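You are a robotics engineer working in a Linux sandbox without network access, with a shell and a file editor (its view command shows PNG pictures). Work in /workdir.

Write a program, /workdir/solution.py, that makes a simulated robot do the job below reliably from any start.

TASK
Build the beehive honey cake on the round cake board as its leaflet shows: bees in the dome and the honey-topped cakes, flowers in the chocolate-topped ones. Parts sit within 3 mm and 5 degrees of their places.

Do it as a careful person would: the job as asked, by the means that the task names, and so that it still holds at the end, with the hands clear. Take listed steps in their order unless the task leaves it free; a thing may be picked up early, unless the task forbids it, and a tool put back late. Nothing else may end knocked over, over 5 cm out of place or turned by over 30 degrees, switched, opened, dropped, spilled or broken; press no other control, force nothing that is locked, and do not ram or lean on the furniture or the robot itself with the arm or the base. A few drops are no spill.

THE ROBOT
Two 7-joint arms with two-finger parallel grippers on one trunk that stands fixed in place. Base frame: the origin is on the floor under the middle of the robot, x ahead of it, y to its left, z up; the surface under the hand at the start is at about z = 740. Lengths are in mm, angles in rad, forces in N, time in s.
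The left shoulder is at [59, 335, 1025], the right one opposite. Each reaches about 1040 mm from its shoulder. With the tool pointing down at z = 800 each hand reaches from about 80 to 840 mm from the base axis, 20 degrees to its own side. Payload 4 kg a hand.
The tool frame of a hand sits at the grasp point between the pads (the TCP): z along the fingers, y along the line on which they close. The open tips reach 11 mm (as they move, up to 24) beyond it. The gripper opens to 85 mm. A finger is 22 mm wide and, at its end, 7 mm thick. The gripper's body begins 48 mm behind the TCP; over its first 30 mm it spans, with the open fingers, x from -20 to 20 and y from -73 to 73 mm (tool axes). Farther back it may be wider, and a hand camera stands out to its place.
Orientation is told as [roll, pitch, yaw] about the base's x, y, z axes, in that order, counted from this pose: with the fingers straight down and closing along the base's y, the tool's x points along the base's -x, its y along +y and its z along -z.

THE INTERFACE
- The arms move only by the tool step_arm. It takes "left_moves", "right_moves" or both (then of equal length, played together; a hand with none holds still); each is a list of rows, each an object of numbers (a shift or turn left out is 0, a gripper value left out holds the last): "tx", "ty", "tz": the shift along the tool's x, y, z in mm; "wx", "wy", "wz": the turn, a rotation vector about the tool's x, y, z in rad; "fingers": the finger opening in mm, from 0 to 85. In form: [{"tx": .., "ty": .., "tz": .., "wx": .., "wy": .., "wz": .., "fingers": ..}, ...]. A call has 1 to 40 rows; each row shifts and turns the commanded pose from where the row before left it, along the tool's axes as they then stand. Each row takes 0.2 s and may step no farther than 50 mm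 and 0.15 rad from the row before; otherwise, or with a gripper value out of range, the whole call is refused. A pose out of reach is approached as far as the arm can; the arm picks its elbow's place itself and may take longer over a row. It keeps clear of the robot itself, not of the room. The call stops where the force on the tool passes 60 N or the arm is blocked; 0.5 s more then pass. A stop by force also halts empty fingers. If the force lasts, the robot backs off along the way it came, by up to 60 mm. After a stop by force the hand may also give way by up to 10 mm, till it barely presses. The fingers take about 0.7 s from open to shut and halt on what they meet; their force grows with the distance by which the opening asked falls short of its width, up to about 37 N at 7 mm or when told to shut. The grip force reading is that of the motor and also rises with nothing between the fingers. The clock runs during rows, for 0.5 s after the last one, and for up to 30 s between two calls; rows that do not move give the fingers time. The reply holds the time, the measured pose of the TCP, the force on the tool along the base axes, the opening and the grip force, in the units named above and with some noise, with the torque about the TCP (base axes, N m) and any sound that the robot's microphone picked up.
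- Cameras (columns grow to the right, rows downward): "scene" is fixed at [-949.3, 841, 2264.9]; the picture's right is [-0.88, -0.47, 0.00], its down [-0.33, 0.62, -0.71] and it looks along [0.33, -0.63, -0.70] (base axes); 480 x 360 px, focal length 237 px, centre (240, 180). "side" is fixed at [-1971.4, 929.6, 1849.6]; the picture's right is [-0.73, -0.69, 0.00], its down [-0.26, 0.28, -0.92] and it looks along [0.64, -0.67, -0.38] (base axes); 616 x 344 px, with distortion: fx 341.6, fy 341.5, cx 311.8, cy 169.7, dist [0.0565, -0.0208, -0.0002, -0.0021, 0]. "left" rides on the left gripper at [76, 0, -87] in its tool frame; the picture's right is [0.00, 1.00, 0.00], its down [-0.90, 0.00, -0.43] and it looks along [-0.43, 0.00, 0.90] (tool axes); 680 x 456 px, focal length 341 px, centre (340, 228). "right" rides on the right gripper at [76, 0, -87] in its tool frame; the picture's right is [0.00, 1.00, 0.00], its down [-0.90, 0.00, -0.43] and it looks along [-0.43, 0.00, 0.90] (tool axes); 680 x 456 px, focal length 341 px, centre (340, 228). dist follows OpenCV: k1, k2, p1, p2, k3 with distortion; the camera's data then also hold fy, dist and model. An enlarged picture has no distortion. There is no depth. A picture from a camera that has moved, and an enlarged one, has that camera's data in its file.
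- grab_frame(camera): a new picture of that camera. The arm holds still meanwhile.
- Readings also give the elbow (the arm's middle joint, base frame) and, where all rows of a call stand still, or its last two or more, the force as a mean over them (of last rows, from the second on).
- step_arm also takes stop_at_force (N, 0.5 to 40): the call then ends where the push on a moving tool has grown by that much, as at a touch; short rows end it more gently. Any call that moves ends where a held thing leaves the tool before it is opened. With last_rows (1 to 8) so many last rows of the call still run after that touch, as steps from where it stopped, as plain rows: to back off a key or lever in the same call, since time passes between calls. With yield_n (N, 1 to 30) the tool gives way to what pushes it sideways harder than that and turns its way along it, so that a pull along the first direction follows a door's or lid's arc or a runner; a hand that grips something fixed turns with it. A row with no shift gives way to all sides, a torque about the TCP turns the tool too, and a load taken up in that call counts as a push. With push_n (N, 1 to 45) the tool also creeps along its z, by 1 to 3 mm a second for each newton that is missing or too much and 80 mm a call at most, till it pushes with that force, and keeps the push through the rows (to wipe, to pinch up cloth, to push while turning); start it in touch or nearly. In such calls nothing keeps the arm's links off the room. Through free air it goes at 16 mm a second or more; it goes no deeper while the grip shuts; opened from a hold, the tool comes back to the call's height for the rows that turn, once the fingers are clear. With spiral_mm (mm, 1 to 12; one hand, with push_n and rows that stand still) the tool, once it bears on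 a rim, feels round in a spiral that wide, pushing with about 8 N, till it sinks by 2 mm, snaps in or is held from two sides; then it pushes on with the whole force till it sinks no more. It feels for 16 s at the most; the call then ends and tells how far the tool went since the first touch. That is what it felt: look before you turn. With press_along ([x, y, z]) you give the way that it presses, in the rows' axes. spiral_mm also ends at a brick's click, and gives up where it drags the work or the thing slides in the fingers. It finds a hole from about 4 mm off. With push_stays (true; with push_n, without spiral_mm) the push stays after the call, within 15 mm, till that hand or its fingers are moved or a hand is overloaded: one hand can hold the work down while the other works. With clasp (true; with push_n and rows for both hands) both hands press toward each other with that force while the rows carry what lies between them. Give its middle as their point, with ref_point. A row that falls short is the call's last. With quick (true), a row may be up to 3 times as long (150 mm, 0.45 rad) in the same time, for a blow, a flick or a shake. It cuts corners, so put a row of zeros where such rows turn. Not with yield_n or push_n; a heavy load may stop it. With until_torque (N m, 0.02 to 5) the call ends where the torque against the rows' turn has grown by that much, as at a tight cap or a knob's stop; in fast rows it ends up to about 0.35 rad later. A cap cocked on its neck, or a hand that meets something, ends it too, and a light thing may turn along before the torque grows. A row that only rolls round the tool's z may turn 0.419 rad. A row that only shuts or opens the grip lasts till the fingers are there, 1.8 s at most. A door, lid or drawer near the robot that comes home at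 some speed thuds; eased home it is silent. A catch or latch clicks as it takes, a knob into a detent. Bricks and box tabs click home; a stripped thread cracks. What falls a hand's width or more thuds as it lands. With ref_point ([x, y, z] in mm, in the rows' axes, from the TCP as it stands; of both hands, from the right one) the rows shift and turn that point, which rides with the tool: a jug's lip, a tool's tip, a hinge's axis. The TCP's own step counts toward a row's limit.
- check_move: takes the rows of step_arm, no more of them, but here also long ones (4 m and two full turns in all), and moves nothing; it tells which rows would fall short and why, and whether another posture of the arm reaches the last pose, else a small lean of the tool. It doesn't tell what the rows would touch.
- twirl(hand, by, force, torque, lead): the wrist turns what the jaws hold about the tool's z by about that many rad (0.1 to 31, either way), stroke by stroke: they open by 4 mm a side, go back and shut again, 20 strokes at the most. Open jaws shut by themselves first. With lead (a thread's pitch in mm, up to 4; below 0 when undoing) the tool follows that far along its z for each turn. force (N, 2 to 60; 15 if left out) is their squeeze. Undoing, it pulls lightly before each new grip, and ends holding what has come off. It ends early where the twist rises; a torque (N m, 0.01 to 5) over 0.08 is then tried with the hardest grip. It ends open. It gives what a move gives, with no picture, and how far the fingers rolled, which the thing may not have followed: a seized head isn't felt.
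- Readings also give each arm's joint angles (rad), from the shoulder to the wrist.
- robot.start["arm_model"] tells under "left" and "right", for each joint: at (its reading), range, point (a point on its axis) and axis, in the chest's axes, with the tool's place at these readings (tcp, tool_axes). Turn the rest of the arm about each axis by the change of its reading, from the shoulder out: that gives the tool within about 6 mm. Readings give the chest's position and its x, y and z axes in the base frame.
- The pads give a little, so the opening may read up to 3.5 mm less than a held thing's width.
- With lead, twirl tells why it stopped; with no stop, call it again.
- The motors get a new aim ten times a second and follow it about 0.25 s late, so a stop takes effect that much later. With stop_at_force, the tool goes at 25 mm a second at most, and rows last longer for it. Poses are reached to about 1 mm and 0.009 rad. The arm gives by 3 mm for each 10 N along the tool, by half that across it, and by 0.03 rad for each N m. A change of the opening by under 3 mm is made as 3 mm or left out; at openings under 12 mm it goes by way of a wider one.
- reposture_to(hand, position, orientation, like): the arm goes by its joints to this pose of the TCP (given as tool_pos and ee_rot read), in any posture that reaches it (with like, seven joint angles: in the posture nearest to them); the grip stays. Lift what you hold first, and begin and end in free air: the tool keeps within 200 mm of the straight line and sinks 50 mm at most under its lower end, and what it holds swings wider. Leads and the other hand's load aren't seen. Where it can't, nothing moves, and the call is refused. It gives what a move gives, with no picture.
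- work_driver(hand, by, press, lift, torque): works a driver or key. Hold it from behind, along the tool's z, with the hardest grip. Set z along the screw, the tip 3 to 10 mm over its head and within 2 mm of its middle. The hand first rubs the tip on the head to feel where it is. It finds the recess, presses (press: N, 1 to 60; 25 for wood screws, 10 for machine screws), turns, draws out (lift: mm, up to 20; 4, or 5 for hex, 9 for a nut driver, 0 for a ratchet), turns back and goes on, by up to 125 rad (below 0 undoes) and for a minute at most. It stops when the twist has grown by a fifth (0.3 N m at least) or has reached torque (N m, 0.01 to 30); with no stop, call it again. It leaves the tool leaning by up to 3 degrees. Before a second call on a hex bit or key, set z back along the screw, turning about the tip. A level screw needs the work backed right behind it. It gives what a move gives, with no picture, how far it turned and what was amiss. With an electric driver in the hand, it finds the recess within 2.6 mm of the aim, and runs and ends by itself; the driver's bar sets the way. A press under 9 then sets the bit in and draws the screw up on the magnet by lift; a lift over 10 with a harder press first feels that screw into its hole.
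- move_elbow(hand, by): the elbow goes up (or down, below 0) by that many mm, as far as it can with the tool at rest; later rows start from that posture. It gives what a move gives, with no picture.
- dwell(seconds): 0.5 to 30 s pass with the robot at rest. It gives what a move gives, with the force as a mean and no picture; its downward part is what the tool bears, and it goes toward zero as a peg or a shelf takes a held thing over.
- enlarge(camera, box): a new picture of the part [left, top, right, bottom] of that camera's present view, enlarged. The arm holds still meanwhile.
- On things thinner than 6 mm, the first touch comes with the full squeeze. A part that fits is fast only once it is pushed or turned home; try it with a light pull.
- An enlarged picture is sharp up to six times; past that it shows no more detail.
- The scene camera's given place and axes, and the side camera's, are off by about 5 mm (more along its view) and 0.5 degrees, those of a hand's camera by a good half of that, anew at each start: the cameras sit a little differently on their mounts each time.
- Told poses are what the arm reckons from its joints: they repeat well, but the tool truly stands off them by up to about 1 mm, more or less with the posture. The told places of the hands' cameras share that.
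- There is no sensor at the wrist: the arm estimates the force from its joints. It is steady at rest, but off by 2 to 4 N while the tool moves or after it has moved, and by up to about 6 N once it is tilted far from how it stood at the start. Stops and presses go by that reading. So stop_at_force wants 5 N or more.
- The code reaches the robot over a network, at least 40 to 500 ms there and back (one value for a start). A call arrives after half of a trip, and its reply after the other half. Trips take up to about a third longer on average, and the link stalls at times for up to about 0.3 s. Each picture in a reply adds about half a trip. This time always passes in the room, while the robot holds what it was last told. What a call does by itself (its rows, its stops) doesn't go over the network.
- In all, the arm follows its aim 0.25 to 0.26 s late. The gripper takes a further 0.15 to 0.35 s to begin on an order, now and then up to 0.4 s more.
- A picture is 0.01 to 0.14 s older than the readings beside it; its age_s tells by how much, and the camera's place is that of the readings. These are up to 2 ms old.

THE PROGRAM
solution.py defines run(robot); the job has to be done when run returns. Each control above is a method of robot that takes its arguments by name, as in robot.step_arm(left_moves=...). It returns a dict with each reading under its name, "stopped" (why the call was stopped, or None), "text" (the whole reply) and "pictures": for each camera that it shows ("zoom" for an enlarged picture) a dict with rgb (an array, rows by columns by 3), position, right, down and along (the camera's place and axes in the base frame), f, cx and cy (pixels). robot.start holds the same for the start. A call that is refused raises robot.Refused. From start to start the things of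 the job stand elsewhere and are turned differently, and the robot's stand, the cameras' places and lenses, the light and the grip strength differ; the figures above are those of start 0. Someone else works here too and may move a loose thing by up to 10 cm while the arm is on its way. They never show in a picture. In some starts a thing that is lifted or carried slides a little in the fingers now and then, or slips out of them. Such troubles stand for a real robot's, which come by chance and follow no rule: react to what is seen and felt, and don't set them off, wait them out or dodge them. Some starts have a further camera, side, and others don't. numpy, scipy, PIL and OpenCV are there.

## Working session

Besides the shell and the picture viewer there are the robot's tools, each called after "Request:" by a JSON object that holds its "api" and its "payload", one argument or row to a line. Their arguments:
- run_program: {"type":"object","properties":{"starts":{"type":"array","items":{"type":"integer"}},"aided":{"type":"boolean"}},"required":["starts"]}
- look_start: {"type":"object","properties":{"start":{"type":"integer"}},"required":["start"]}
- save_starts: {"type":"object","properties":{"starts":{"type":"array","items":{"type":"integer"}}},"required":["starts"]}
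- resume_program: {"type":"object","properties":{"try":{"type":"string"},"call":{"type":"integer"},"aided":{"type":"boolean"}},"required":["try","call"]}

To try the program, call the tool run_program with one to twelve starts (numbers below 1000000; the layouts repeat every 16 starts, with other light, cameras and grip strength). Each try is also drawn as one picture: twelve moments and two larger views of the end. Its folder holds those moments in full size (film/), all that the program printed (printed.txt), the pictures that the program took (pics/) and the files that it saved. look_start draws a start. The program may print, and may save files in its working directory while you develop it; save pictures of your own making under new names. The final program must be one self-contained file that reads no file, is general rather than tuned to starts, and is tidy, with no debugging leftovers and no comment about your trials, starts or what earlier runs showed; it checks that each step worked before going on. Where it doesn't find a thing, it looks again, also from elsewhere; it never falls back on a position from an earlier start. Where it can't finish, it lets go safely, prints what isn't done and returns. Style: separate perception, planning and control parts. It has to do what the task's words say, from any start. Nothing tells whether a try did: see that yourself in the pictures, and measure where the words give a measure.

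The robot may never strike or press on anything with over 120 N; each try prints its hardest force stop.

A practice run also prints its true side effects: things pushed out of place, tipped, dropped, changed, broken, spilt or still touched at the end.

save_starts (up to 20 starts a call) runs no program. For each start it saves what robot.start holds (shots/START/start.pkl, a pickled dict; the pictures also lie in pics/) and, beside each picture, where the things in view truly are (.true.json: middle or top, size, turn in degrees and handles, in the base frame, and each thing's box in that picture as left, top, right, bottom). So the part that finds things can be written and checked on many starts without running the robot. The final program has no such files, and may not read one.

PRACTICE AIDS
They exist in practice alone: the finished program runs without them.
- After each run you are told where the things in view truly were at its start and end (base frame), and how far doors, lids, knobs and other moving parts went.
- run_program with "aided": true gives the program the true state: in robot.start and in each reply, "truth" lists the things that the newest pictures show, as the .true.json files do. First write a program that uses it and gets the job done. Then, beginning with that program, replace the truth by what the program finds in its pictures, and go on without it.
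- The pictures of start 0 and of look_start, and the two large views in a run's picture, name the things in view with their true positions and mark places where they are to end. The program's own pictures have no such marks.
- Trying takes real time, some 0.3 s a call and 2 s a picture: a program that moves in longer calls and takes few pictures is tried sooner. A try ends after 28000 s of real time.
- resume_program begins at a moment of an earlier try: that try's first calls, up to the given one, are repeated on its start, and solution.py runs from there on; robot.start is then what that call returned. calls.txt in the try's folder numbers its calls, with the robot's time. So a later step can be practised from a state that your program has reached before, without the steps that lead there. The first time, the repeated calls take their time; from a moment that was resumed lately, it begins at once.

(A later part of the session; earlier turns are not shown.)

View /workdir/view/a.png

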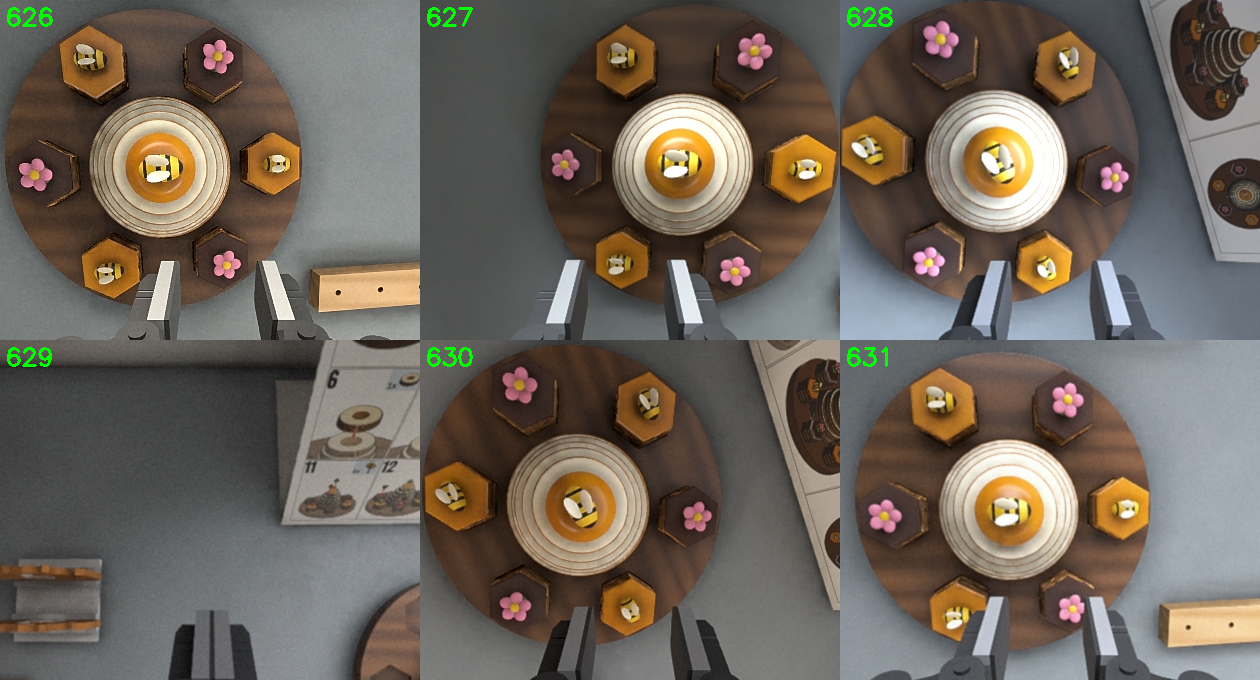

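```bash
cd /workdir && cat src/00_geometry.py src/10_kit.py src/15_hand.py
```

```text
"""Builds the beehive honey cake on its board, in the order of the leaflet.

The hand cameras find the parts by fitting their shapes to edges in the pictures. Each part is
then taken, measured in the fingers, set down and checked; a topper that can't be stood up in one
move is set down on the way and taken anew. What has moved or fallen is searched for again.

The file has six parts: geometry, the kit, perception, planning, control and the job.
Lengths are in mm, angles in rad, forces in N; poses are 4 x 4 matrices in the base frame.
"""
import copy
import itertools
from collections import Counter, namedtuple
from contextlib import suppress
from dataclasses import dataclass, replace

import cv2
import numpy as np
from scipy.spatial import ConvexHull, cKDTree
from scipy.spatial.transform import Rotation

# ======================================================================================
# Geometry
# ======================================================================================

X, Y, Z = np.eye(3)
TAU = 2 * np.pi
DEGREE = TAU / 360
norm = np.linalg.norm
inv = np.linalg.inv


def unit(vectors):
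    vectors = np.asarray(vectors, float)
    return vectors / np.maximum(norm(vectors, axis=-1, keepdims=True), 1e-12)


def spin(vector):
    """Rotation matrix of a rotation vector."""
    return cv2.Rodrigues(np.asarray(vector, float))[0]


def spin_vector(rotation):
    return Rotation.from_matrix(rotation[:3, :3]).as_rotvec()


def frame(position=(0, 0, 0), rotation=np.eye(3)):
    pose = np.eye(4)
    pose[:3, :3], pose[:3, 3] = rotation, position
    return pose


def level(position, yaw=0.0):
    return frame(position, spin(yaw * Z))


def shifted(pose, shift):
    return frame(pose[:3, 3] + shift, pose[:3, :3])


def apply(pose, points):
    return np.asarray(points, float) @ pose[:3, :3].T + pose[:3, 3]


def wrap(angle, period=TAU):
    return (angle + period / 2) % period - period / 2


def heading(angles):
    """Level unit vectors at these angles from the x axis."""
    angles = np.asarray(angles, float)
    return np.stack([np.cos(angles), np.sin(angles), np.zeros_like(angles)], -1)


def around(count):
    return np.arange(count) * TAU / count


def swing(source, target):
    """Rotation vector of the shortest turn from one direction to another."""
    axis = np.cross(source, target)
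    return unit(axis) * np.arctan2(norm(axis), source @ target)


def tilt_of(pose):
    return np.arccos(np.clip(pose[2, 2], -1, 1))


def yaw_of(pose):
    """The part of a pose's rotation that is a turn about z."""
    return np.arctan2(pose[1, 0] - pose[0, 1], pose[0, 0] + pose[1, 1])


def flat_distance(a, b):
    return norm(np.asarray(a)[..., :2] - np.asarray(b)[..., :2], axis=-1)


def corners(xs, ys, zs):
    return np.array(list(itertools.product(xs, ys, zs)), float)


def glide(start, end, stride, turns=0, via=None):
    """Poses from start to end in steps no longer than the stride, optionally by way of a point.
    The z axis swings the short way; the twist about it gets that many extra turns."""
    lean = swing(start[:3, 2], end[:3, 2])
    twist = yaw_of((spin(lean) @ start[:3, :3]).T @ end[:3, :3]) + turns * TAU
    points = np.array([start[:3, 3], start[:3, 3] if via is None else via, end[:3, 3]])
    run = np.r_[0, np.cumsum(norm(np.diff(points, axis=0), axis=1) + 1e-6)]
    count = int(max(run[-1] / stride, np.hypot(norm(lean), twist) / 0.14)) + 1
    return [frame([np.interp(share * run[-1], run, values) for values in points.T],
                  spin(share * lean) @ start[:3, :3] @ spin(share * twist * Z))
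            for share in np.arange(1, count + 1) / count]


# ======================================================================================
# The kit: shapes of the parts, the board, the rack and the hand
# ======================================================================================

TABLE = 740.0
BOARD_HEIGHT, POCKET_CIRCLE, POCKET_DEPTH = 26, 91, 6
RACK_HEIGHT, RACK_HOLES = 24, np.outer(np.arange(-3, 4), 45 * X)
STICK_RADIUS = 2.0

# Tones of a picture in which outlines are sought; ANY stands for a step of any colour.
BRIGHT, ORANGE, PURPLE, WARM, ANY = range(5)

Outline = namedtuple("Outline", "points tangents falling tones")


class Piece:
    """A convex, one-coloured piece of a shape. Its tone is above (sign 1) or below
    (sign -1) that of what surrounds it. A flat piece faces up. Pieces that blend show no
    outline against one another."""

    def __init__(self, vertices, tone=None, sign=1, samples=40, blends=False):
        self.vertices, self.tone, self.sign, self.samples = vertices, tone, sign, samples
        self.centre, self.blends = vertices.mean(0), blends
        self.flat = np.ptp(vertices[:, 2]) < 1e-6
        if not self.flat:
            self.faces = np.unique(ConvexHull(vertices).equations.round(4), axis=0)

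    def outline(self, eye):
        along = unit(self.centre - eye)
        across = unit(np.cross(along, np.eye(3)[np.argmin(abs(along))]))
        rays = self.vertices - eye
        image = rays @ np.c_[across, np.cross(along, across)] / (rays @ along)[:, None]
        hull = cv2.convexHull(np.float32(1000 * image), returnPoints=False).ravel()
        loop = np.r_[hull, hull[0]]
        run = np.r_[0, np.cumsum(norm(np.diff(image[loop], axis=0), axis=1))]
        at = np.interp((np.arange(self.samples) + 0.5) / self.samples * run[-1],
                       run, np.arange(len(loop)))
        first, second = (self.vertices[loop[at.astype(int) + i]] for i in (0, 1))
        points = first + (at % 1)[:, None] * (second - first)
        return Outline(points, unit(second - first), self.sign * unit(points - self.centre),
                       np.full(self.samples, self.tone))

    def hides(self, points, eye):
        """Which of the points have this piece between them and the eye."""
        start = points @ self.faces[:, :3].T + self.faces[:, 3] + 0.15
        slope = self.faces[:, :3] @ eye + self.faces[:, 3] + 0.15 - start
        crossing = -start / np.where(slope == 0, 1e-9, slope)
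        enter = np.where(slope < 0, crossing, 0).max(1)
        leave = np.where(slope >= 0, crossing, 1).min(1)
        return np.maximum(enter, 0) < np.minimum(leave, 1)


class Shape:
    WAYS = unit(np.vstack([Z, -Z, *(heading(around(24)) + rise * Z
                                    for rise in (-1.7, -0.6, 0, 0.6, 1.7))]))

    def __init__(self, *pieces):
        self.pieces = pieces
        self.cloud = cloud = np.vstack([piece.vertices for piece in pieces])
        self.reach = norm(cloud, axis=1).max()
        self.extents = (self.WAYS @ cloud.T).max(1)
        self.hull = Piece(cloud[np.unique(np.argmax(self.WAYS @ cloud.T, axis=1))])
        self.squash = np.eye(4)

    def pinched(self, tool, share):
        """The shape as a hand at that pose in its frame narrows it, to that share of its width."""
        shape = copy.copy(self)
        shape.squash = tool @ np.diag([1, share, 1, 1]) @ inv(tool)
        return shape

    def distance(self, pose, points):
        """How far points lie outside the shape's hull."""
        return (apply(inv(pose), points) @ self.WAYS.T - self.extents).max(-1)

    def outline(self, pose, eye):
        """The outlines seen from the eye, in the base frame."""
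        pose = pose @ self.squash
        eye = apply(inv(pose), eye)
        drawn = [piece for piece in self.pieces if piece.tone is not None]
        points, tangents, falling, tones = map(
            np.concatenate, zip(*(piece.outline(eye) for piece in drawn)))
        counts = [piece.samples for piece in drawn]
        owners = np.repeat([-1 if piece.flat else self.pieces.index(piece) for piece in drawn],
                           counts)
        seen = np.repeat([not piece.flat or unit(eye - piece.centre)[2] > 0.3
                          for piece in drawn], counts)
        beyond = points + np.repeat([[piece.blends] for piece in drawn], counts, 0) * (points - eye)
        for index, piece in enumerate(self.pieces):
            others = seen & (owners >= 0) & (owners != index)
            if not piece.flat and others.any():
                seen[others] = ~piece.hides((beyond if piece.blends else points)[others], eye)
        turn = pose[:3, :3].T
        return Outline(apply(pose, points[seen]), tangents[seen] @ turn, falling[seen] @ turn,
                       tones[seen])


def lathe(*profile, sides=72):
    """Vertices of a solid of revolution from its (radius, z) profile."""
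    return np.vstack([radius * heading(around(sides)) + z * Z for radius, z in profile])


def hexagon(*profile):
    """Vertices of a six-sided solid with flats facing x, from its (apothem, z) profile."""
    return np.vstack([apothem / np.cos(TAU / 12) * heading(around(6) + TAU / 12) + z * Z
                      for apothem, z in profile])


def ellipsoid(radius, half_length, start=-1.0, end=1.0):
    """Vertices of the slice of an ellipsoid round z between two shares of its half length."""
    low, high = np.arcsin([start, end])
    latitudes = np.linspace(low, high, 2 + int((high - low) / 0.35))
    return lathe(*zip(radius * np.cos(latitudes), half_length * np.sin(latitudes)), sides=18)


def rests(height, yaws=(0.0,), lie=np.eye(3)):
    """Poses in which a thing rests on a surface, with its origin at that height."""
    return [frame(height * Z, spin(yaw * Z) @ lie) for yaw in yaws]


@dataclass(eq=False)
class Kind:
    """A sort of thing. Cakes have their origin under their middle, toppers in their head,
    the board and the rack in the middle of their top."""
    name: str
    shape: Shape
    radius: float
    height: float            # of the top over the origin
    cue: Piece               # its rough outline from above, as it rests on a surface
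    rests: list
    count: int = 1
    folds: int = 0           # its symmetry about z; 0 if it is round
    bore: float = 0.0        # radius of a ring's hole
    tip: float = 0.0         # depth of a topper's point under the origin
    seat: float = 0.0        # height of a topper's origin over the mouth of its hole
    waist: float = 0.0       # height at which a cake is gripped
    bite: float = 5.5        # how far the pads reach below the point that they grip
    squeeze: float = 2.4     # how far under its width the fingers close at first

    @property
    def middle(self):
        return (0 if self.tip else self.height / 2) * Z

    @property
    def head(self):
        """The vertices of a topper, less its stick."""
        return np.vstack([piece.vertices for piece in self.shape.pieces[:-1]])

    @property
    def held_inside(self):
        """Whether it is a ring too wide for the fingers to span."""
        return self.radius > 40

    @property
    def tumbles(self):
        """Whether it is a cake small enough to fall on its side or its head."""
        return not self.tip and self.radius < 25

    @property
    def shows_yaw(self):
        """Whether its outline tells how it is turned."""
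        return bool(self.folds and not self.bore)

    @property
    def yaws(self):
        """The turns about z that leave it looking the same."""
        return around(self.folds or 24)


def deviation(kind, pose, wanted):
    """How far (mm) and by what angle a part's pose is off another, given its symmetry."""
    local = inv(wanted) @ pose
    twist = wrap(yaw_of(local), TAU / kind.folds) if kind.folds else 0.0
    return norm(apply(local, kind.middle) - kind.middle), np.hypot(tilt_of(local), twist)


def within(limits, kind, pose, wanted):
    return np.less(deviation(kind, pose, wanted), limits).all()


def upended(kind, pose):
    """The pose of a cake with its top and its bottom exchanged."""
    return pose @ frame(kind.height * Z, spin(TAU / 2 * Y))


def layer(name, radius, bore=0.0, folds=0):
    pieces = [Piece(lathe((radius - 1.05, 14.35), (radius - 2.4, 16)), BRIGHT, samples=60),
              Piece(lathe((radius - 1, 0), (radius, 2), (radius, 12.5), sides=24))]
    if bore:
        pieces.append(Piece(lathe((bore - 0.12, 15.8)), BRIGHT, -1, 60))
    return Kind(name, Shape(*pieces), radius, 16, Piece(lathe((radius - 1, 15)), BRIGHT, 1, 120),
                rests(0), folds=folds, bore=bore, waist=8, squeeze=2.4 if bore else 3.2)


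def dome():
    arc = np.linspace(0, 1.32, 9)
    skin = lathe((19.3, 0), (20, 2), *zip(20 * np.cos(arc), 8 + 14.15 * np.sin(arc)), sides=48)
    shape = Shape(Piece(skin, ANY, samples=60), Piece(lathe((4.15, 21.7)), BRIGHT, -1, 16),
                  Piece(lathe((2.73, 20.1)), BRIGHT, -1, 16))
    return Kind("dome", shape, 20, 22, Piece(lathe((20.5, 10)), ORANGE, 1, 60), rests(0),
                waist=5.5, bite=3.5, squeeze=2.6)


def comb(name, tone):
    shape = Shape(Piece(hexagon((21.66, 29), (21.66, 30.65), (20.35, 32)), tone, samples=72),
                  Piece(hexagon((21.6, 0), (21.6, 28)), ANY, samples=48, blends=True),
                  Piece(hexagon((3.95, 31.8)), BRIGHT, -1, 18))
    return Kind(name, shape, 22, 32, Piece(lathe((23, 30)), tone, 1, 60),
                rests(0, around(36)[:6]), count=3, folds=6, waist=19, bite=10)


def stick(top, tip):
    profile = (STICK_RADIUS, top), (STICK_RADIUS, 1.5 - tip), (0.8, -tip)
    return Piece(lathe(*profile, sides=16), ANY, samples=44)


def bee():
    lengthwise = spin(TAU / 4 * Y).T
    borders = np.array([-11.45, -9.3, -7.6, -2.93, -0.4, 2.26, 4.7, 8.83, 11.45]) / 11.45
    pieces = [Piece(ellipsoid(6.92, 11.45, start, end) @ lengthwise,
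                    *((BRIGHT, -1) if i % 2 else (ORANGE, 1)), samples=14)
              for i, (start, end) in enumerate(zip(borders, borders[1:]))]
    wing = apply(frame((-1.75, 3.65, 8.1), spin(-0.254 * Z) @ spin(0.27 * Y) @ spin(0.574 * X)),
                 ellipsoid(1, 1) * (6.12, 3.33, 0.7))
    pieces += [Piece(wing * (1, side, 1), ANY, samples=36) for side in (1, -1)]
    lying = [pose for side in (1, -1) for pose in rests(7, around(16), spin(side * TAU / 4 * X))]
    return Kind("sugar bee", Shape(*pieces, stick(-6, 23.8)), 11.5, 10.5,
                Piece(lathe((8.5, 8)), ORANGE), lying + rests(24, around(12)),
                count=4, folds=1, tip=24, seat=6, squeeze=0.1)


def flower():
    petal = apply(frame(6.82 * X, spin(-0.2 * Y)), ellipsoid(1, 1) * (5.12, 4.54, 2.44))
    pieces = [Piece(petal @ spin(yaw * Z), ANY, samples=26, blends=True) for yaw in around(5)]
    pieces += [Piece(ellipsoid(3.52, 2.35) + 1.93 * Z, ORANGE, samples=20),
               Piece(lathe((7.7, -1.5), (7.7, -8.66), (5, -10.5), sides=24), ANY, samples=36)]
    lying = [pose for roll in (0, TAU / 10)
             for pose in rests(10, around(16), spin(72 * DEGREE * Y) @ spin(roll * Z))]
    return Kind("sugar flower", Shape(*pieces, stick(-10, 27.7)), 11.2, 4,
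                Piece(lathe((10, 27.5)), PURPLE), rests(27.7, around(20)[:4]) + lying,
                count=3, folds=5, tip=27.7, seat=10, bite=6.5, squeeze=0.35)


def board():
    rim = lathe((125.1, -BOARD_HEIGHT), (126.1, -24), (126.1, -1), (125.1, 0), sides=120)
    shape = Shape(Piece(rim, WARM, samples=90), Piece(lathe((60.2, -0.6)), BRIGHT, -1, 72),
                  *(Piece(hexagon((23.3, -1.2)) + POCKET_CIRCLE * way, BRIGHT, -1, 36)
                    for way in heading(around(6))))
    return Kind("board", shape, 126, 0, Piece(lathe((128, 20)), WARM, 1, 160),
                rests(BOARD_HEIGHT, np.arange(-120, -60, 3) * DEGREE), folds=6)


def rack():
    sides = (-155, 155), (-19, 19)
    shape = Shape(Piece(corners(*sides, (0,)), ORANGE, samples=90),
                  Piece(corners(*sides, (-RACK_HEIGHT, 0))),
                  *(Piece(lathe((2.4, 0), sides=16) + hole, BRIGHT, -1, 12) for hole in RACK_HOLES))
    return Kind("rack", shape, 155, 0, Piece(corners(*sides, (RACK_HEIGHT,)), ORANGE, 1, 160),
                rests(RACK_HEIGHT, np.arange(-4, 5) * DEGREE), folds=2)


DOORWAY = layer("doorway layer", 58, 30, folds=1)
LAYERS = [DOORWAY, layer("widest plain layer", 55, 27), layer("wide layer", 50, 23),
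          layer("medium layer", 44, 19), layer("narrow layer", 37, 14), layer("solid layer", 29)]
HONEY, CHOCOLATE = comb("honey-topped cake", ORANGE), comb("chocolate-topped cake", PURPLE)
DOME, BEE, FLOWER, BOARD, RACK = dome(), bee(), flower(), board(), rack()
PARTS = [*LAYERS, HONEY, CHOCOLATE, DOME, BEE, FLOWER]
KINDS = [BOARD, RACK, *PARTS]


@dataclass(eq=False)
class Thing:
    kind: Kind
    pose: np.ndarray
    base: "Thing" = None     # what it was put on or into; None on the table
    studied: bool = False    # whether its doorway was seen since it last moved
    lost: bool = False       # whether it has to be searched for

    @property
    def position(self):
        return self.pose[:3, 3]

    @property
    def hull(self):
        return apply(self.pose, self.kind.shape.hull.vertices)

    @property
    def footprint(self):
        """Points close together all round each of its pieces, as seen from above."""
        clouds = [apply(self.pose, piece.vertices) for piece in self.kind.shape.pieces]
        loops = [cloud[cv2.convexHull(np.float32(cloud[:, :2]), returnPoints=False).ravel()]
                 for cloud in clouds]
        return np.vstack([np.vstack(np.linspace(loop, np.roll(loop, 1, 0), 24)) for loop in loops])

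    @property
    def top(self):
        return apply(self.pose, self.kind.height * Z)

    @property
    def floor(self):
        """The height of what it rests on."""
        return TABLE if self.base is None else self.base.top[2]

    @property
    def in_hole(self):
        """Whether it is a topper that sits in the hole of a cake."""
        return bool(self.kind.tip and self.base and tilt_of(self.pose) < 0.2
                    and norm(self.position - self.base.top - self.kind.seat * Z) < 4)

    def hides(self, points, eye):
        back = inv(self.pose)
        return self.kind.shape.hull.hides(apply(back, points), apply(back, eye))

    def disown(self, points):
        """Those of the measured points that are too far off to lie on it."""
        return points[self.kind.shape.distance(self.pose, points) > 14]


@dataclass(eq=False)
class Place:
    """Where the leaflet wants a part, in the board's frame, and the part chosen for it."""
    kind: Kind
    point: np.ndarray
    below: "Place" = None
    part: Thing = None


def leaflet():
    """All places in the leaflet's order: the hive from the bottom up, the honey-topped cakes,
    the chocolate-topped ones, the bees and the flowers. All parts are turned like the board."""
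    def atop(place, kind):
        return Place(kind, place.point + (place.kind.height + kind.seat) * Z, place)

    hive = [Place(DOORWAY, -POCKET_DEPTH * Z)]
    for kind in (*LAYERS[1:], DOME):
        hive.append(atop(hive[-1], kind))
    honeys, chocolates = ([Place(kind, POCKET_CIRCLE * heading(angle * DEGREE) - POCKET_DEPTH * Z)
                           for angle in angles]
                          for kind, angles in ((HONEY, (120, 0, 240)), (CHOCOLATE, (60, 180, 300))))
    return [*hive, *honeys, *chocolates, *(atop(cake, BEE) for cake in (hive[-1], *honeys)),
            *(atop(cake, FLOWER) for cake in chocolates)]


FULL_GAP = 85.0
POINTING_DOWN = np.diag([-1.0, 1.0, -1.0])


def fingertip(gap):
    """How far the fingertips reach beyond the TCP at an opening."""
    return np.interp(gap, (0, 15, 30, 45, 60, 72, 85), (24.3, 24.2, 23.4, 21.7, 18.9, 15.7, 11))


def pad_shape(gap):
    """Both pads in the tool frame, as they look, with their rounded ends."""
    end = fingertip(gap) + 0.7
    profile = [(6 + 5 * np.cos(angle), end - 5 + 5 * np.sin(angle))
               for angle in np.linspace(0, TAU / 4, 6)] + [(11, end - 37)]
    pad = np.vstack([corners((-x, x), gap / 2 + np.array([0.15, 6.75]), (z,)) for x, z in profile])
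    return Shape(*(Piece(pad * (1, side, 1), ANY, samples=80) for side in (1, -1)))


def finger_hulls(gap):
    """Convex point sets, in the tool frame, that cover the gripper in its own camera's view."""
    tip, half = fingertip(gap), gap / 2
    finger = [corners((-11, 11), (half, half + 7), (tip - 38, tip + 1)),
              corners((-10, 10), (half + 6, half + 15), (tip - 38, tip - 5)),
              np.vstack([corners((-20, 20), (half - 2, half + 18), (tip - 54, tip - 36)),
                         corners((-20, 20), (4, 22), (-82, -70))]),
              np.vstack([corners((-15, 15), (half + 10, half + 33), (tip - 60, tip - 42)),
                         corners((-15, 15), (45, 75), (-85, -80))])]
    palm = corners((-20, 20), (-42, 42), (-75, -50))
    return [palm] + [points * (1, side, 1) for points in finger for side in (1, -1)]


def both_sides(balls):
    return np.vstack([balls, np.array(balls) * (1, -1, 1, 1)])


def pad_balls(gap):
    """Balls (x, y, z, radius) in the tool frame that cover the ends of the fingers."""
    tip, half = fingertip(gap), gap / 2
    return both_sides([(x, half + 3.5, tip - 3.5, 3.5) for x in (-7.5, -2.5, 2.5, 7.5)]
                      + [(x, half + 6.5, tip - up, 7) for x in (-4, 4) for up in (12, 22, 32)])


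def body_balls(gap):
    """Balls that cover the rest of the hand, its camera and the wrist."""
    tip, half = fingertip(gap), gap / 2
    links = [(x, half + out, tip - up, 14) for x in (-6, 6) for out, up in ((8, 50), (19, 56))]
    palm = [(0, 34 + half / 2, -56, 19), (0, 55, -80, 20), (0, 20, -70, 24), (57, 24, -152, 30)]
    return np.vstack([both_sides(links + palm),
                      [(83, 0, -98, 24), (52, 0, -108, 24), (-38, 0, -99, 23), (0, 0, -100, 36),
                       (0, 0, -135, 42), (0, 0, -180, 48), (0, 0, -240, 52), (0, 0, -310, 60)]])


def hand_balls(gap):
    return np.vstack([pad_balls(gap), body_balls(gap)])


def pad_bottom(tools, gaps):
    """The height of the pads' lowest corner at these tool poses."""
    x, y, z, height = np.moveaxis(tools[..., 2, :], -1, 0)
    return height + fingertip(gaps) * z - 11 * abs(x) - (gaps / 2 + 11) * abs(y)
```

```bash
cd /workdir && cat src/20_vision.py src/25_detect.py
```

```text
# ======================================================================================
# Perception
# ======================================================================================

PICTURE_SIZE = np.array([680, 456])
TONE_STEPS = np.array([14.0, 22.0, 0.045, 0.09, 14.0])   # the least step that counts as an edge

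Fit = namedtuple("Fit", "pose quality seen")
Matches = namedtuple("Matches", "points normals pixels weights seen")


def table_colour(rgb):
    """The colour of the grey table, which fills most of a wide picture."""
    colours = np.log(rgb[:rgb.shape[0] * 6 // 10:3, ::3].reshape(-1, 3) + 4.0)
    warmth = colours[:, 0] - colours[:, 2]
    grey = colours[abs(warmth - np.percentile(warmth, 20)) < 0.06]
    return np.exp(np.median(grey - grey[:, 1:2], axis=0) + np.median(grey[:, 1]))


def sample(image, pixels):
    pixels = np.float32(pixels)
    return cv2.remap(image, pixels[..., 0], pixels[..., 1], cv2.INTER_LINEAR,
                     borderMode=cv2.BORDER_REPLICATE)


class Camera:
    """A hand's camera: its pose on the tool, its lens and its colour cast."""

    def __init__(self, picture, tool):
        axes = Rotation.from_matrix(np.c_[picture["right"], picture["down"], picture["along"]])
        self.mount = inv(tool) @ frame(picture["position"], axes.as_matrix())
        self.focal, self.centre = picture["f"], np.array([picture["cx"], picture["cy"]])
        grey = table_colour(picture["rgb"])
        self.cast = grey / grey[1]

    def box_around(self, tool, points, margin):
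        """The part of the picture to enlarge so as to show these points and a margin (mm)."""
        local = apply(inv(tool @ self.mount), points)
        scale = self.focal / np.maximum(local[:, 2:], 1)
        low = np.clip(((local[:, :2] - margin) * scale + self.centre).min(0), 0, PICTURE_SIZE)
        high = np.clip(((local[:, :2] + margin) * scale + self.centre).max(0), 0, PICTURE_SIZE)
        half = PICTURE_SIZE / 2 * np.clip(((high - low) / PICTURE_SIZE).max(), 0.18, 1)
        middle = np.clip((low + high) / 2, half, PICTURE_SIZE - half)
        return [int(round(value)) for value in (*(middle - half), *(middle + half))]


class View:
    """A picture from a hand's camera, with its tones and the place it was taken from."""

    def __init__(self, picture, camera, tool, gap):
        self.camera, self.tool, self.gap, self.screens = camera, tool, gap, []
        self.focal, self.centre = picture["f"], np.array([picture["cx"], picture["cy"]]) - 0.5
        self.lens = np.array([[self.focal, 0, self.centre[0]], [0, self.focal, self.centre[1]], Z])
        rgb = np.ascontiguousarray(picture["rgb"])
        if picture.get("dist") is not None:
            lens = self.lens.copy()
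            lens[1, 1] = picture["fy"]
            rgb = cv2.undistort(rgb, lens, np.array(picture["dist"], float), None, self.lens)
        self.size = np.array(rgb.shape[1::-1])
        self.rgb = cv2.GaussianBlur(np.float32((rgb + 4.0) / camera.cast), (0, 0), 0.7)
        red, green, blue = cv2.split(self.rgb)
        redness, yellowness = np.log(red / green), np.log(green / blue)
        self.tones = cv2.merge([green, red - blue, np.clip(redness - yellowness, -0.25, 0.3),
                                np.clip(redness + yellowness, -0.1, 0.35)])
        self.clear = self._clear_of_gripper()
        plain = (abs(redness) + abs(yellowness) < 0.1) & (self.clear > 0)
        self.grey = np.median(green[plain][::7] if plain.any() else green)

    @property
    def pose(self):
        return self.tool @ self.camera.mount

    @property
    def eye(self):
        return self.pose[:3, 3]

    def _clear_of_gripper(self):
        mask = np.ones(self.size[::-1], np.uint8)
        for hull in finger_hulls(self.gap):
            self.blank(mask, apply(self.tool, hull))
        return cv2.erode(mask, np.ones((7, 7), np.uint8))

    def blank(self, mask, points):
        cv2.fillConvexPoly(mask, cv2.convexHull(np.int32(self.project(points).round())), 0)

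    def changed(self, **fields):
        view = copy.copy(self)
        vars(view).update(fields)
        return view

    def monochrome(self):
        """This view with its brightness alone, in 8 bits."""
        brightness = np.clip(110 * self.tones[..., [BRIGHT]] / self.grey, 0, 255)
        return self.changed(rgb=None, tones=np.uint8(brightness))

    def screened(self, subject, things):
        """This view, knowing that the other things may hide parts of the subject."""
        sight = unit(subject.position - self.eye)
        return self.changed(screens=[
            thing for thing in things if thing is not subject
            and norm(np.cross(thing.position - self.eye, sight))
            < thing.kind.shape.reach + subject.kind.shape.reach])

    def project(self, points):
        local = apply(inv(self.pose), points)
        return local[..., :2] / np.maximum(local[..., 2:], 1) * self.focal + self.centre

    def rays(self, pixels):
        flat = (np.asarray(pixels, float) - self.centre) / self.focal
        return unit(np.concatenate([flat, np.ones_like(flat[..., :1])], -1) @ self.pose[:3, :3].T)

    def at_height(self, points, z):
        """The points moved along their lines of sight to a height."""
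        rays = points - self.eye
        return self.eye + rays * (z - self.eye[2]) / rays[..., 2:]

    def pixel_size(self, points):
        return np.maximum((points - self.eye) @ self.pose[:3, 2], 1) / self.focal

    def shows(self, points):
        """Which points lie in the picture, and behind neither the gripper nor a screen."""
        pixels = self.project(points)
        inside = ((pixels > 3) & (pixels < self.size - 4)).all(-1)
        columns, rows = np.clip(pixels, 0, self.size - 1).astype(int).T
        between = abs(apply(inv(self.tool), points)[:, 1]) < self.gap / 2 - 1
        near = norm(points - self.tool[:3, 3], axis=1) < 55
        shown = inside & ((self.clear[rows, columns] > 0) | between & near)
        for thing in self.screens:
            shown &= ~thing.hides(points, self.eye)
        return shown

    def trace(self, shape, pose):
        """A shape's outline here: points, pixels, normals along which the tone falls, tones,
        and the share of the outline that is in view."""
        points, tangents, falling, tones = shape.outline(pose, self.eye)
        pixels, ahead, beside = self.project(
            np.stack([points, points + 0.1 * tangents, points + 0.1 * falling]))
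        normals = unit(ahead - pixels) @ np.array([[0, -1], [1, 0]])
        normals *= np.where(((beside - pixels) * normals).sum(1) < 0, -1, 1)[:, None]
        seen = self.shows(points)
        return points[seen], pixels[seen], normals[seen], tones[seen], np.r_[seen, 0].mean()


def match_edges(view, shape, pose, radius):
    """For each point of the outline, the edge in the picture within the radius (mm)."""
    points, pixels, normals, tones, seen = view.trace(shape, pose)
    if len(points) < 8:
        return None
    reach = max(radius / view.pixel_size(points).mean(), 1.5)
    step = max(0.5, reach / 12)
    span = max(2, round(1.2 / step))
    offsets = np.arange(-round(reach / step) - span, round(reach / step) + span + 1) * step
    lines = pixels[:, None] + offsets[:, None] * normals[:, None]
    sideways = (normals @ np.array([[0, -1], [1, 0]]))[:, None]
    toned, coloured = (sum(sample(image, lines + k * sideways) for k in (-1.3, 0, 1.3)) / 3
                       for image in (view.tones, view.rgb))
    falls = np.dstack([toned[:, :-2 * span] - toned[:, 2 * span:],
                       norm(coloured[:, :-2 * span] - coloured[:, 2 * span:], axis=2) / 1.5])
    rows = np.arange(len(points))
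    strength = falls[rows, :, tones] / TONE_STEPS[tones][:, None]
    before, middle, after = strength[:, :-2], strength[:, 1:-1], strength[:, 2:]
    offsets = offsets[span + 1:-span - 1]
    peaks = np.where((middle >= before) & (middle > after), np.maximum(middle, 0), 0)
    best = np.argmax(np.sqrt(peaks) * np.exp(-0.7 * (offsets / reach) ** 2), axis=1)
    before, middle, after = before[rows, best], middle[rows, best], after[rows, best]
    nudge = np.clip((after - before) / np.maximum(4 * middle - 2 * (before + after), 1e-6), -1, 1)
    found = pixels + (offsets[best] + nudge * step)[:, None] * normals
    return Matches(points, normals, found, np.clip(2 * peaks[rows, best] - 0.5, 0, 1), seen)


def misfit(view, points, matches):
    """How far (mm) each point lies from its matched edge."""
    apart = ((view.project(points) - matches.pixels) * matches.normals).sum(1)
    return apart * view.pixel_size(points)


def slack(shifts, turns, axes=np.eye(3), lever=np.zeros(3)):
    """The stiffness of a guess that may be off by so much along and about the axes, at the point
    that the lever leads to from its origin."""
    motion = np.kron(np.eye(2), axes.T)
    motion[:3, 3:] = axes.T @ np.cross(np.eye(3), lever).T
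    return motion.T / np.square([*shifts, *turns]) @ motion


def refine(views, shape, pose, stiffness, radii=(2.5, 1.5, 1.0, 0.7, 0.7)):
    """Fits a pose to the edges in the views, tied to the guess with that stiffness."""
    guess, quality, seen = pose, 0.0, 0.0
    for radius in radii:
        found = [(view, match_edges(view, shape, pose, radius)) for view in views]
        found = [(view, matches, apply(inv(pose), matches.points))
                 for view, matches in found if matches]
        if not found:
            return Fit(pose, 0.0, 0.0)
        for _ in range(3):
            drift = np.r_[pose[:3, 3] - guess[:3, 3], spin_vector(pose @ inv(guess))]
            system, load, shares = stiffness, stiffness @ drift, []
            for view, matches, local in found:
                points = apply(pose, local)
                errors, grain = misfit(view, points, matches), view.pixel_size(points)
                slant = ((view.project(points) - view.centre) * matches.normals).sum(1)
                pull = np.c_[matches.normals, -slant / view.focal] @ view.pose[:3, :3].T
                rates, noise = np.c_[pull, np.cross(points - pose[:3, 3], pull)], 0.12 + 0.3 * grain
                trust = matches.weights / (1 + (errors / np.maximum(noise, radius / 4)) ** 2)
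                weighted = rates.T * trust * 40 / len(points) / noise ** 2
                system, load = system + weighted @ rates, load + weighted @ errors
                shares.append(np.mean(matches.weights * (abs(errors) < 0.3 + 0.7 * grain)))
            change = -np.linalg.solve(system, load)
            pose = frame(pose[:3, 3] + change[:3], spin(change[3:]) @ pose[:3, :3])
        quality, seen = np.mean(shares), max(matches.seen for _, matches, _ in found)
    return Fit(pose, quality, seen)


def sweep(view, shape, poses, radius):
    """Slides each pose's outline over the picture, up to the radius (mm) each way.
    Gives (score, pose, pixel shift) for each, the best first."""
    grain = float(view.pixel_size(poses[0][:3, 3]))
    shrink = min(1.0, grain / max(0.6, radius / 14))
    small = cv2.resize(view.tones / np.float32(TONE_STEPS[:ANY]), None, fx=shrink, fy=shrink,
                       interpolation=cv2.INTER_AREA)
    small = cv2.GaussianBlur(small, (0, 0), 0.8)
    slopes = np.stack(np.gradient(small, axis=(1, 0)), -1)
    slopes /= norm(slopes, axis=-1, keepdims=True) + 0.25
    steps = np.arange(-int(radius / grain * shrink), int(radius / grain * shrink) + 1)
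    shifts = np.array(list(itertools.product(steps, steps)))
    results = []
    for pose in poses:
        _, pixels, normals, tones, seen = view.trace(shape, pose)
        if len(pixels) < 8:
            continue
        cells = np.int32((pixels + 0.5) * shrink) + shifts[:, None]
        cells = np.clip(cells, 0, np.array(small.shape[1::-1]) - 1)
        first, second = (-(slopes[cells[..., 1], cells[..., 0], np.where(tones == ANY, tone, tones)]
                           * normals).sum(-1) for tone in (BRIGHT, ORANGE))
        agreement = np.where(tones == ANY, np.maximum(abs(first), abs(second)), first)
        scores = agreement.mean(1) * min(1, 0.6 + seen)
        results.append((scores.max(), pose, shifts[scores.argmax()] / shrink))
    return sorted(results, key=lambda result: -result[0])


def locate(view, shape, poses, radius, stiffness, keep=2, plane=Z):
    """The best fit of a shape near one of the poses, which may be off by the radius within
    the plane that has the given normal."""
    fits = [Fit(poses[0], 0.0, 0.0)]
    for _, pose, shift in sweep(view, shape, poses, radius)[:keep]:
        ray = view.rays(view.project(pose[:3, 3]) + shift)
        origin = view.eye + ray * ((pose[:3, 3] - view.eye) @ plane) / (ray @ plane)
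        fits.append(refine([view], shape, frame(origin, pose[:3, :3]), stiffness))
    return max(fits, key=lambda fit: fit.quality)


def fit_pads(views):
    """Where views of a hand's own pads show them, in the tool frame: the error of its camera's
    pose on the tool."""
    views = [view.changed(tool=np.eye(4), clear=np.ones_like(view.clear)) for view in views]
    pads, steps = pad_shape(views[0].gap), np.arange(-9, 10, 3)
    rough = sorted((refine(views, pads, frame(shift), slack((5,) * 3, (0.003,) * 3), (2, 1.2))
                    for shift in corners(steps, steps, steps)), key=lambda fit: -fit.quality)
    return max((refine(views, pads, guess.pose, slack((5,) * 3, (0.03,) * 3), (1.2, 0.8, 0.5, 0.4))
                for guess in rough[:6]), key=lambda fit: fit.quality)


POSSIBLE, LIKELY, SURE, EXACT = 0.33, 0.48, 0.7, 0.85    # grades of a fit's quality
CELL = 12.0                  # grain of the map of what else stands on the table


def resting(kind):
    """The stiffness of a guess at a thing that rests on a known surface."""
    tilt = 0.06 if kind.tip else 0.003
    return slack((5, 5, 0.5), (tilt, tilt, 0.3 if kind.shows_yaw else 1e-3))


def unbound(kind, pose):
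    """The stiffness of a guess at a thing that may lean on anything."""
    return slack((8, 8, 8), (0.3, 0.3, 0.3 if kind.shows_yaw else 1e-3), pose[:3, :3])


def settled(kind, pose, z):
    """A measured pose made to rest at that height, and level if a cake's, where it nearly does."""
    if not -3.5 < pose[2, 3] - z < 2 or not kind.tip and tilt_of(pose) > 2 * DEGREE:
        return pose
    return frame((*pose[:2, 3], z), pose[:3, :3] if kind.tip else spin(yaw_of(pose) * Z))


def at_hand(pose):
    """Whether a pose is over the part of the table that the arms reach."""
    return flat_distance(pose[:3, 3], (400, 0)) < 760


def overlap(first, second):
    """Whether two things would take up the same room."""
    return any(one.kind.shape.distance(one.pose, other.hull.mean(0)) < 2
               for one, other in ((first, second), (second, first)))


def overhead(view, tone, z, grain):
    """One tone of the view laid out on a level grid: its origin, the tone and what is seen."""
    size = int(2.6 * (view.eye[2] - z) / grain)
    origin = np.array([*(view.eye[:2] - size * grain / 2), z])
    to_picture = view.lens @ view.pose[:3, :3].T @ np.c_[grain * X, grain * Y, origin - view.eye]
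    blur = max(0.3, 0.6 * grain * view.focal / (view.eye[2] - z))
    laid, seen = (cv2.warpPerspective(image, to_picture, (size, size),
                                      flags=cv2.WARP_INVERSE_MAP | cv2.INTER_LINEAR)
                  for image in (cv2.GaussianBlur(view.tones[..., tone], (0, 0), blur), view.clear))
    return origin, laid / TONE_STEPS[tone], cv2.erode(seen, np.ones((5, 5), np.uint8))


def spot(view, kind, floor):
    """Where the view shows something like the kind's cue: (score, level pose on the floor)."""
    grain, cue = np.clip(kind.radius / 16, 2, 5), kind.cue
    origin, tone, seen = overhead(view, cue.tone, floor + cue.centre[2], grain)
    slopes = np.dstack(np.gradient(np.float32(tone), axis=(1, 0)))
    slopes *= (seen / (np.hypot(slopes[..., 0], slopes[..., 1]) + 0.2))[..., None]
    points, tangents, falling, _ = cue.outline(1e4 * Z)
    normals = np.cross(tangents, Z)
    normals *= np.sign((normals * falling).sum(1, keepdims=True)) / len(points)
    half = int(norm(points[:, :2], axis=1).max() / grain) + 2
    yaws, scores = around(90)[:45] if kind is RACK else [0.0], []
    for yaw in yaws:
        stencil = np.zeros((2 * half + 1, 2 * half + 1, 2), np.float32)
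        turn = spin(yaw * Z).T[:, :2]
        columns, rows = (points @ turn / grain + half).round().astype(int).T
        np.add.at(stencil, (rows, columns), -normals @ turn)
        scores.append(sum(cv2.filter2D(slopes[..., i], -1, stencil[..., i]) for i in (0, 1)))
    score, best = np.max(scores, axis=0), np.argmax(scores, axis=0)
    peaks = (score > 0.25) & (score == cv2.dilate(score, np.ones((half + 3,) * 2)))
    return [(score[row, column], level((*(origin[:2] + grain * np.array([column, row])), floor),
                                       yaws[best[row, column]]))
            for row, column in np.argwhere(peaks)]


def coloured_like(view, kind, place):
    """Whether the inside of the kind's cue at this place has the colour of its kind."""
    if kind not in PARTS:
        return True
    radii = np.linspace(kind.bore + 2, 0.8 * kind.radius, 4)
    inside = apply(place, lathe(*((radius, kind.cue.centre[2]) for radius in radii), sides=16))
    red, green, blue = np.log(sample(view.rgb, view.project(inside)[None])[0] / view.grey).T
    if kind is FLOWER:
        return np.mean((red - green > 0.08) & (green - blue < 0.06)) > 0.2
    if kind is BEE:
        return np.mean((red - green < 0.25) & (green - blue > 0.2)) > 0.2
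    if kind is CHOCOLATE:
        return np.mean((red - green > 0.08) & (red - blue < 0.75) & (red < 0.25)) > 0.5
    if kind in LAYERS:
        return np.mean((red - green < 0.2) & (abs(red - blue - 0.17) < 0.33) & (green > -0.2)) > 0.7
    return np.mean((red - green > 0.1) & (green - blue > 0.2) & (red > -0.1)) > 0.6


def fit_cue(view, views, kind, place, known):
    """Fits a kind's shape where one view shows its cue, then to the nearest views."""
    middle, poses = apply(place, kind.cue.centre), [place @ rest for rest in kind.rests]
    if kind.tip:
        poses = [frame(view.at_height(middle, pose[2, 3]), pose[:3, :3]) for pose in poses]
    guess = Thing(kind, poses[0])
    fit = locate(view.screened(guess, known), kind.shape, poses, 4 + kind.radius / 12,
                 resting(kind), keep=3 if kind.tip else 1)
    if fit.quality < LIKELY - 0.1 or fit.seen < 0.5:
        return fit._replace(quality=0.0)
    views = (other.screened(guess, known) for other in
             sorted(views, key=lambda other: norm(other.eye - middle) / other.focal))
    views = list(itertools.islice(
        (other for other in views if other.trace(kind.shape, fit.pose)[4] > 0.5), 4))
    fit = refine(views or [view], kind.shape, fit.pose, resting(kind), radii=(3, 2, 1.5))
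    z = min((pose[2, 3] for pose in poses), key=lambda z: abs(z - fit.pose[2, 3]))
    return fit._replace(pose=settled(kind, fit.pose, z))


def detect(views, kinds, known=(), floor=TABLE):
    """The things of these kinds that rest on the floor, besides the known ones, and no more of
    a kind than the kit has."""
    rated, sure = [], list(known)

    def fits_among(thing, things):
        return (sum(other.kind is thing.kind for other in things) < thing.kind.count
                and not any(overlap(thing, other) for other in things))

    for kind in kinds:
        cues = [(score, place, view) for view in views for score, place in spot(view, kind, floor)
                if at_hand(place)]
        tried = []
        for _, place, view in sorted(cues, key=lambda cue: -cue[0]):
            if (len(tried) < 3 * kind.count + 4 and coloured_like(view, kind, place)
                    and sum(norm(place[:3, 3] - other) < 15 for other in tried) < 2
                    and fits_among(Thing(kind, place @ kind.rests[0]), sure)):
                tried.append(place[:3, 3])
                fit = fit_cue(view, views, kind, place, sure)
                rated.append((fit.quality, Thing(kind, fit.pose)))
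                if fit.quality > SURE and fits_among(rated[-1][1], sure):
                    sure.append(rated[-1][1])
    found = []
    for quality, thing in sorted(rated, key=lambda entry: -entry[0] - entry[1].kind.radius / 400):
        if quality > LIKELY and fits_among(thing, [*known, *found]):
            found.append(thing)
    return found


def stereo_points(first, second, things):
    """Points on whatever two monochrome views, a short step to the picture's right apart, show
    besides the known things."""
    if apply(inv(first.pose), second.eye)[0] < 0:
        first, second = second, first
    right = unit(second.eye - first.eye)
    down = unit(np.cross(first.pose[:3, 2], right))
    axes, span = np.c_[right, down, np.cross(right, down)], 128
    lens = first.lens + span * np.outer(X, Z)
    layers = []
    for view in (first, second):
        open_part = view.clear.copy()
        for thing in things:
            if (view.pixel_size(thing.hull) * view.focal > 20).all():
                view.blank(open_part, thing.hull)
        to_picture = view.lens @ view.pose[:3, :3].T @ axes @ inv(lens)
        open_part = cv2.erode(open_part, np.ones((13, 13), np.uint8), borderValue=0)
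        layers.append([cv2.warpPerspective(image, to_picture, tuple(view.size + (span, 0)),
                                           flags=cv2.WARP_INVERSE_MAP | cv2.INTER_LINEAR)
                       for image in (view.tones, open_part)])
    (left_grey, left_open), (right_grey, right_open) = layers
    matcher = cv2.StereoSGBM_create(0, span, 7, P1=400, P2=2400, disp12MaxDiff=1,
                                    uniquenessRatio=15, speckleWindowSize=150, speckleRange=1)
    disparity = matcher.compute(left_grey, right_grey) / 16
    edgy = abs(cv2.Sobel(cv2.blur(left_grey, (3, 3)), cv2.CV_32F, 1, 0)) > 40
    rows, columns = np.nonzero(edgy & (left_open > 0) & (disparity > 8))
    shifts = disparity[rows, columns]
    matches = (columns - shifts).round().astype(int)
    alike = abs(left_grey[rows, columns].astype(int) - right_grey[rows, matches]) < 25
    rays = np.c_[columns, rows, np.ones(len(rows))] @ (axes @ inv(lens)).T
    points = first.eye + rays * (first.focal * norm(second.eye - first.eye) / shifts)[:, None]
    points = points[alike & (right_open[rows, matches] > 0) & (points[:, 2] > TABLE + CELL / 2)]
    for thing in things:
        points = thing.disown(points)
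    return points


def pillars(points):
    """The tops of upright pillars, one to a cell of the table, that cover those of the points
    that are well attested."""
    cells, members, counts = np.unique(np.floor((points - TABLE * Z) / CELL + 0.5), axis=0,
                                       return_inverse=True, return_counts=True)
    middles = np.stack([np.bincount(members.ravel(), values) / counts for values in points.T], -1)
    attested = np.nonzero(counts >= 6)[0][::-1]
    return middles[attested[np.unique(cells[attested, :2], axis=0, return_index=True)[1]]]
```

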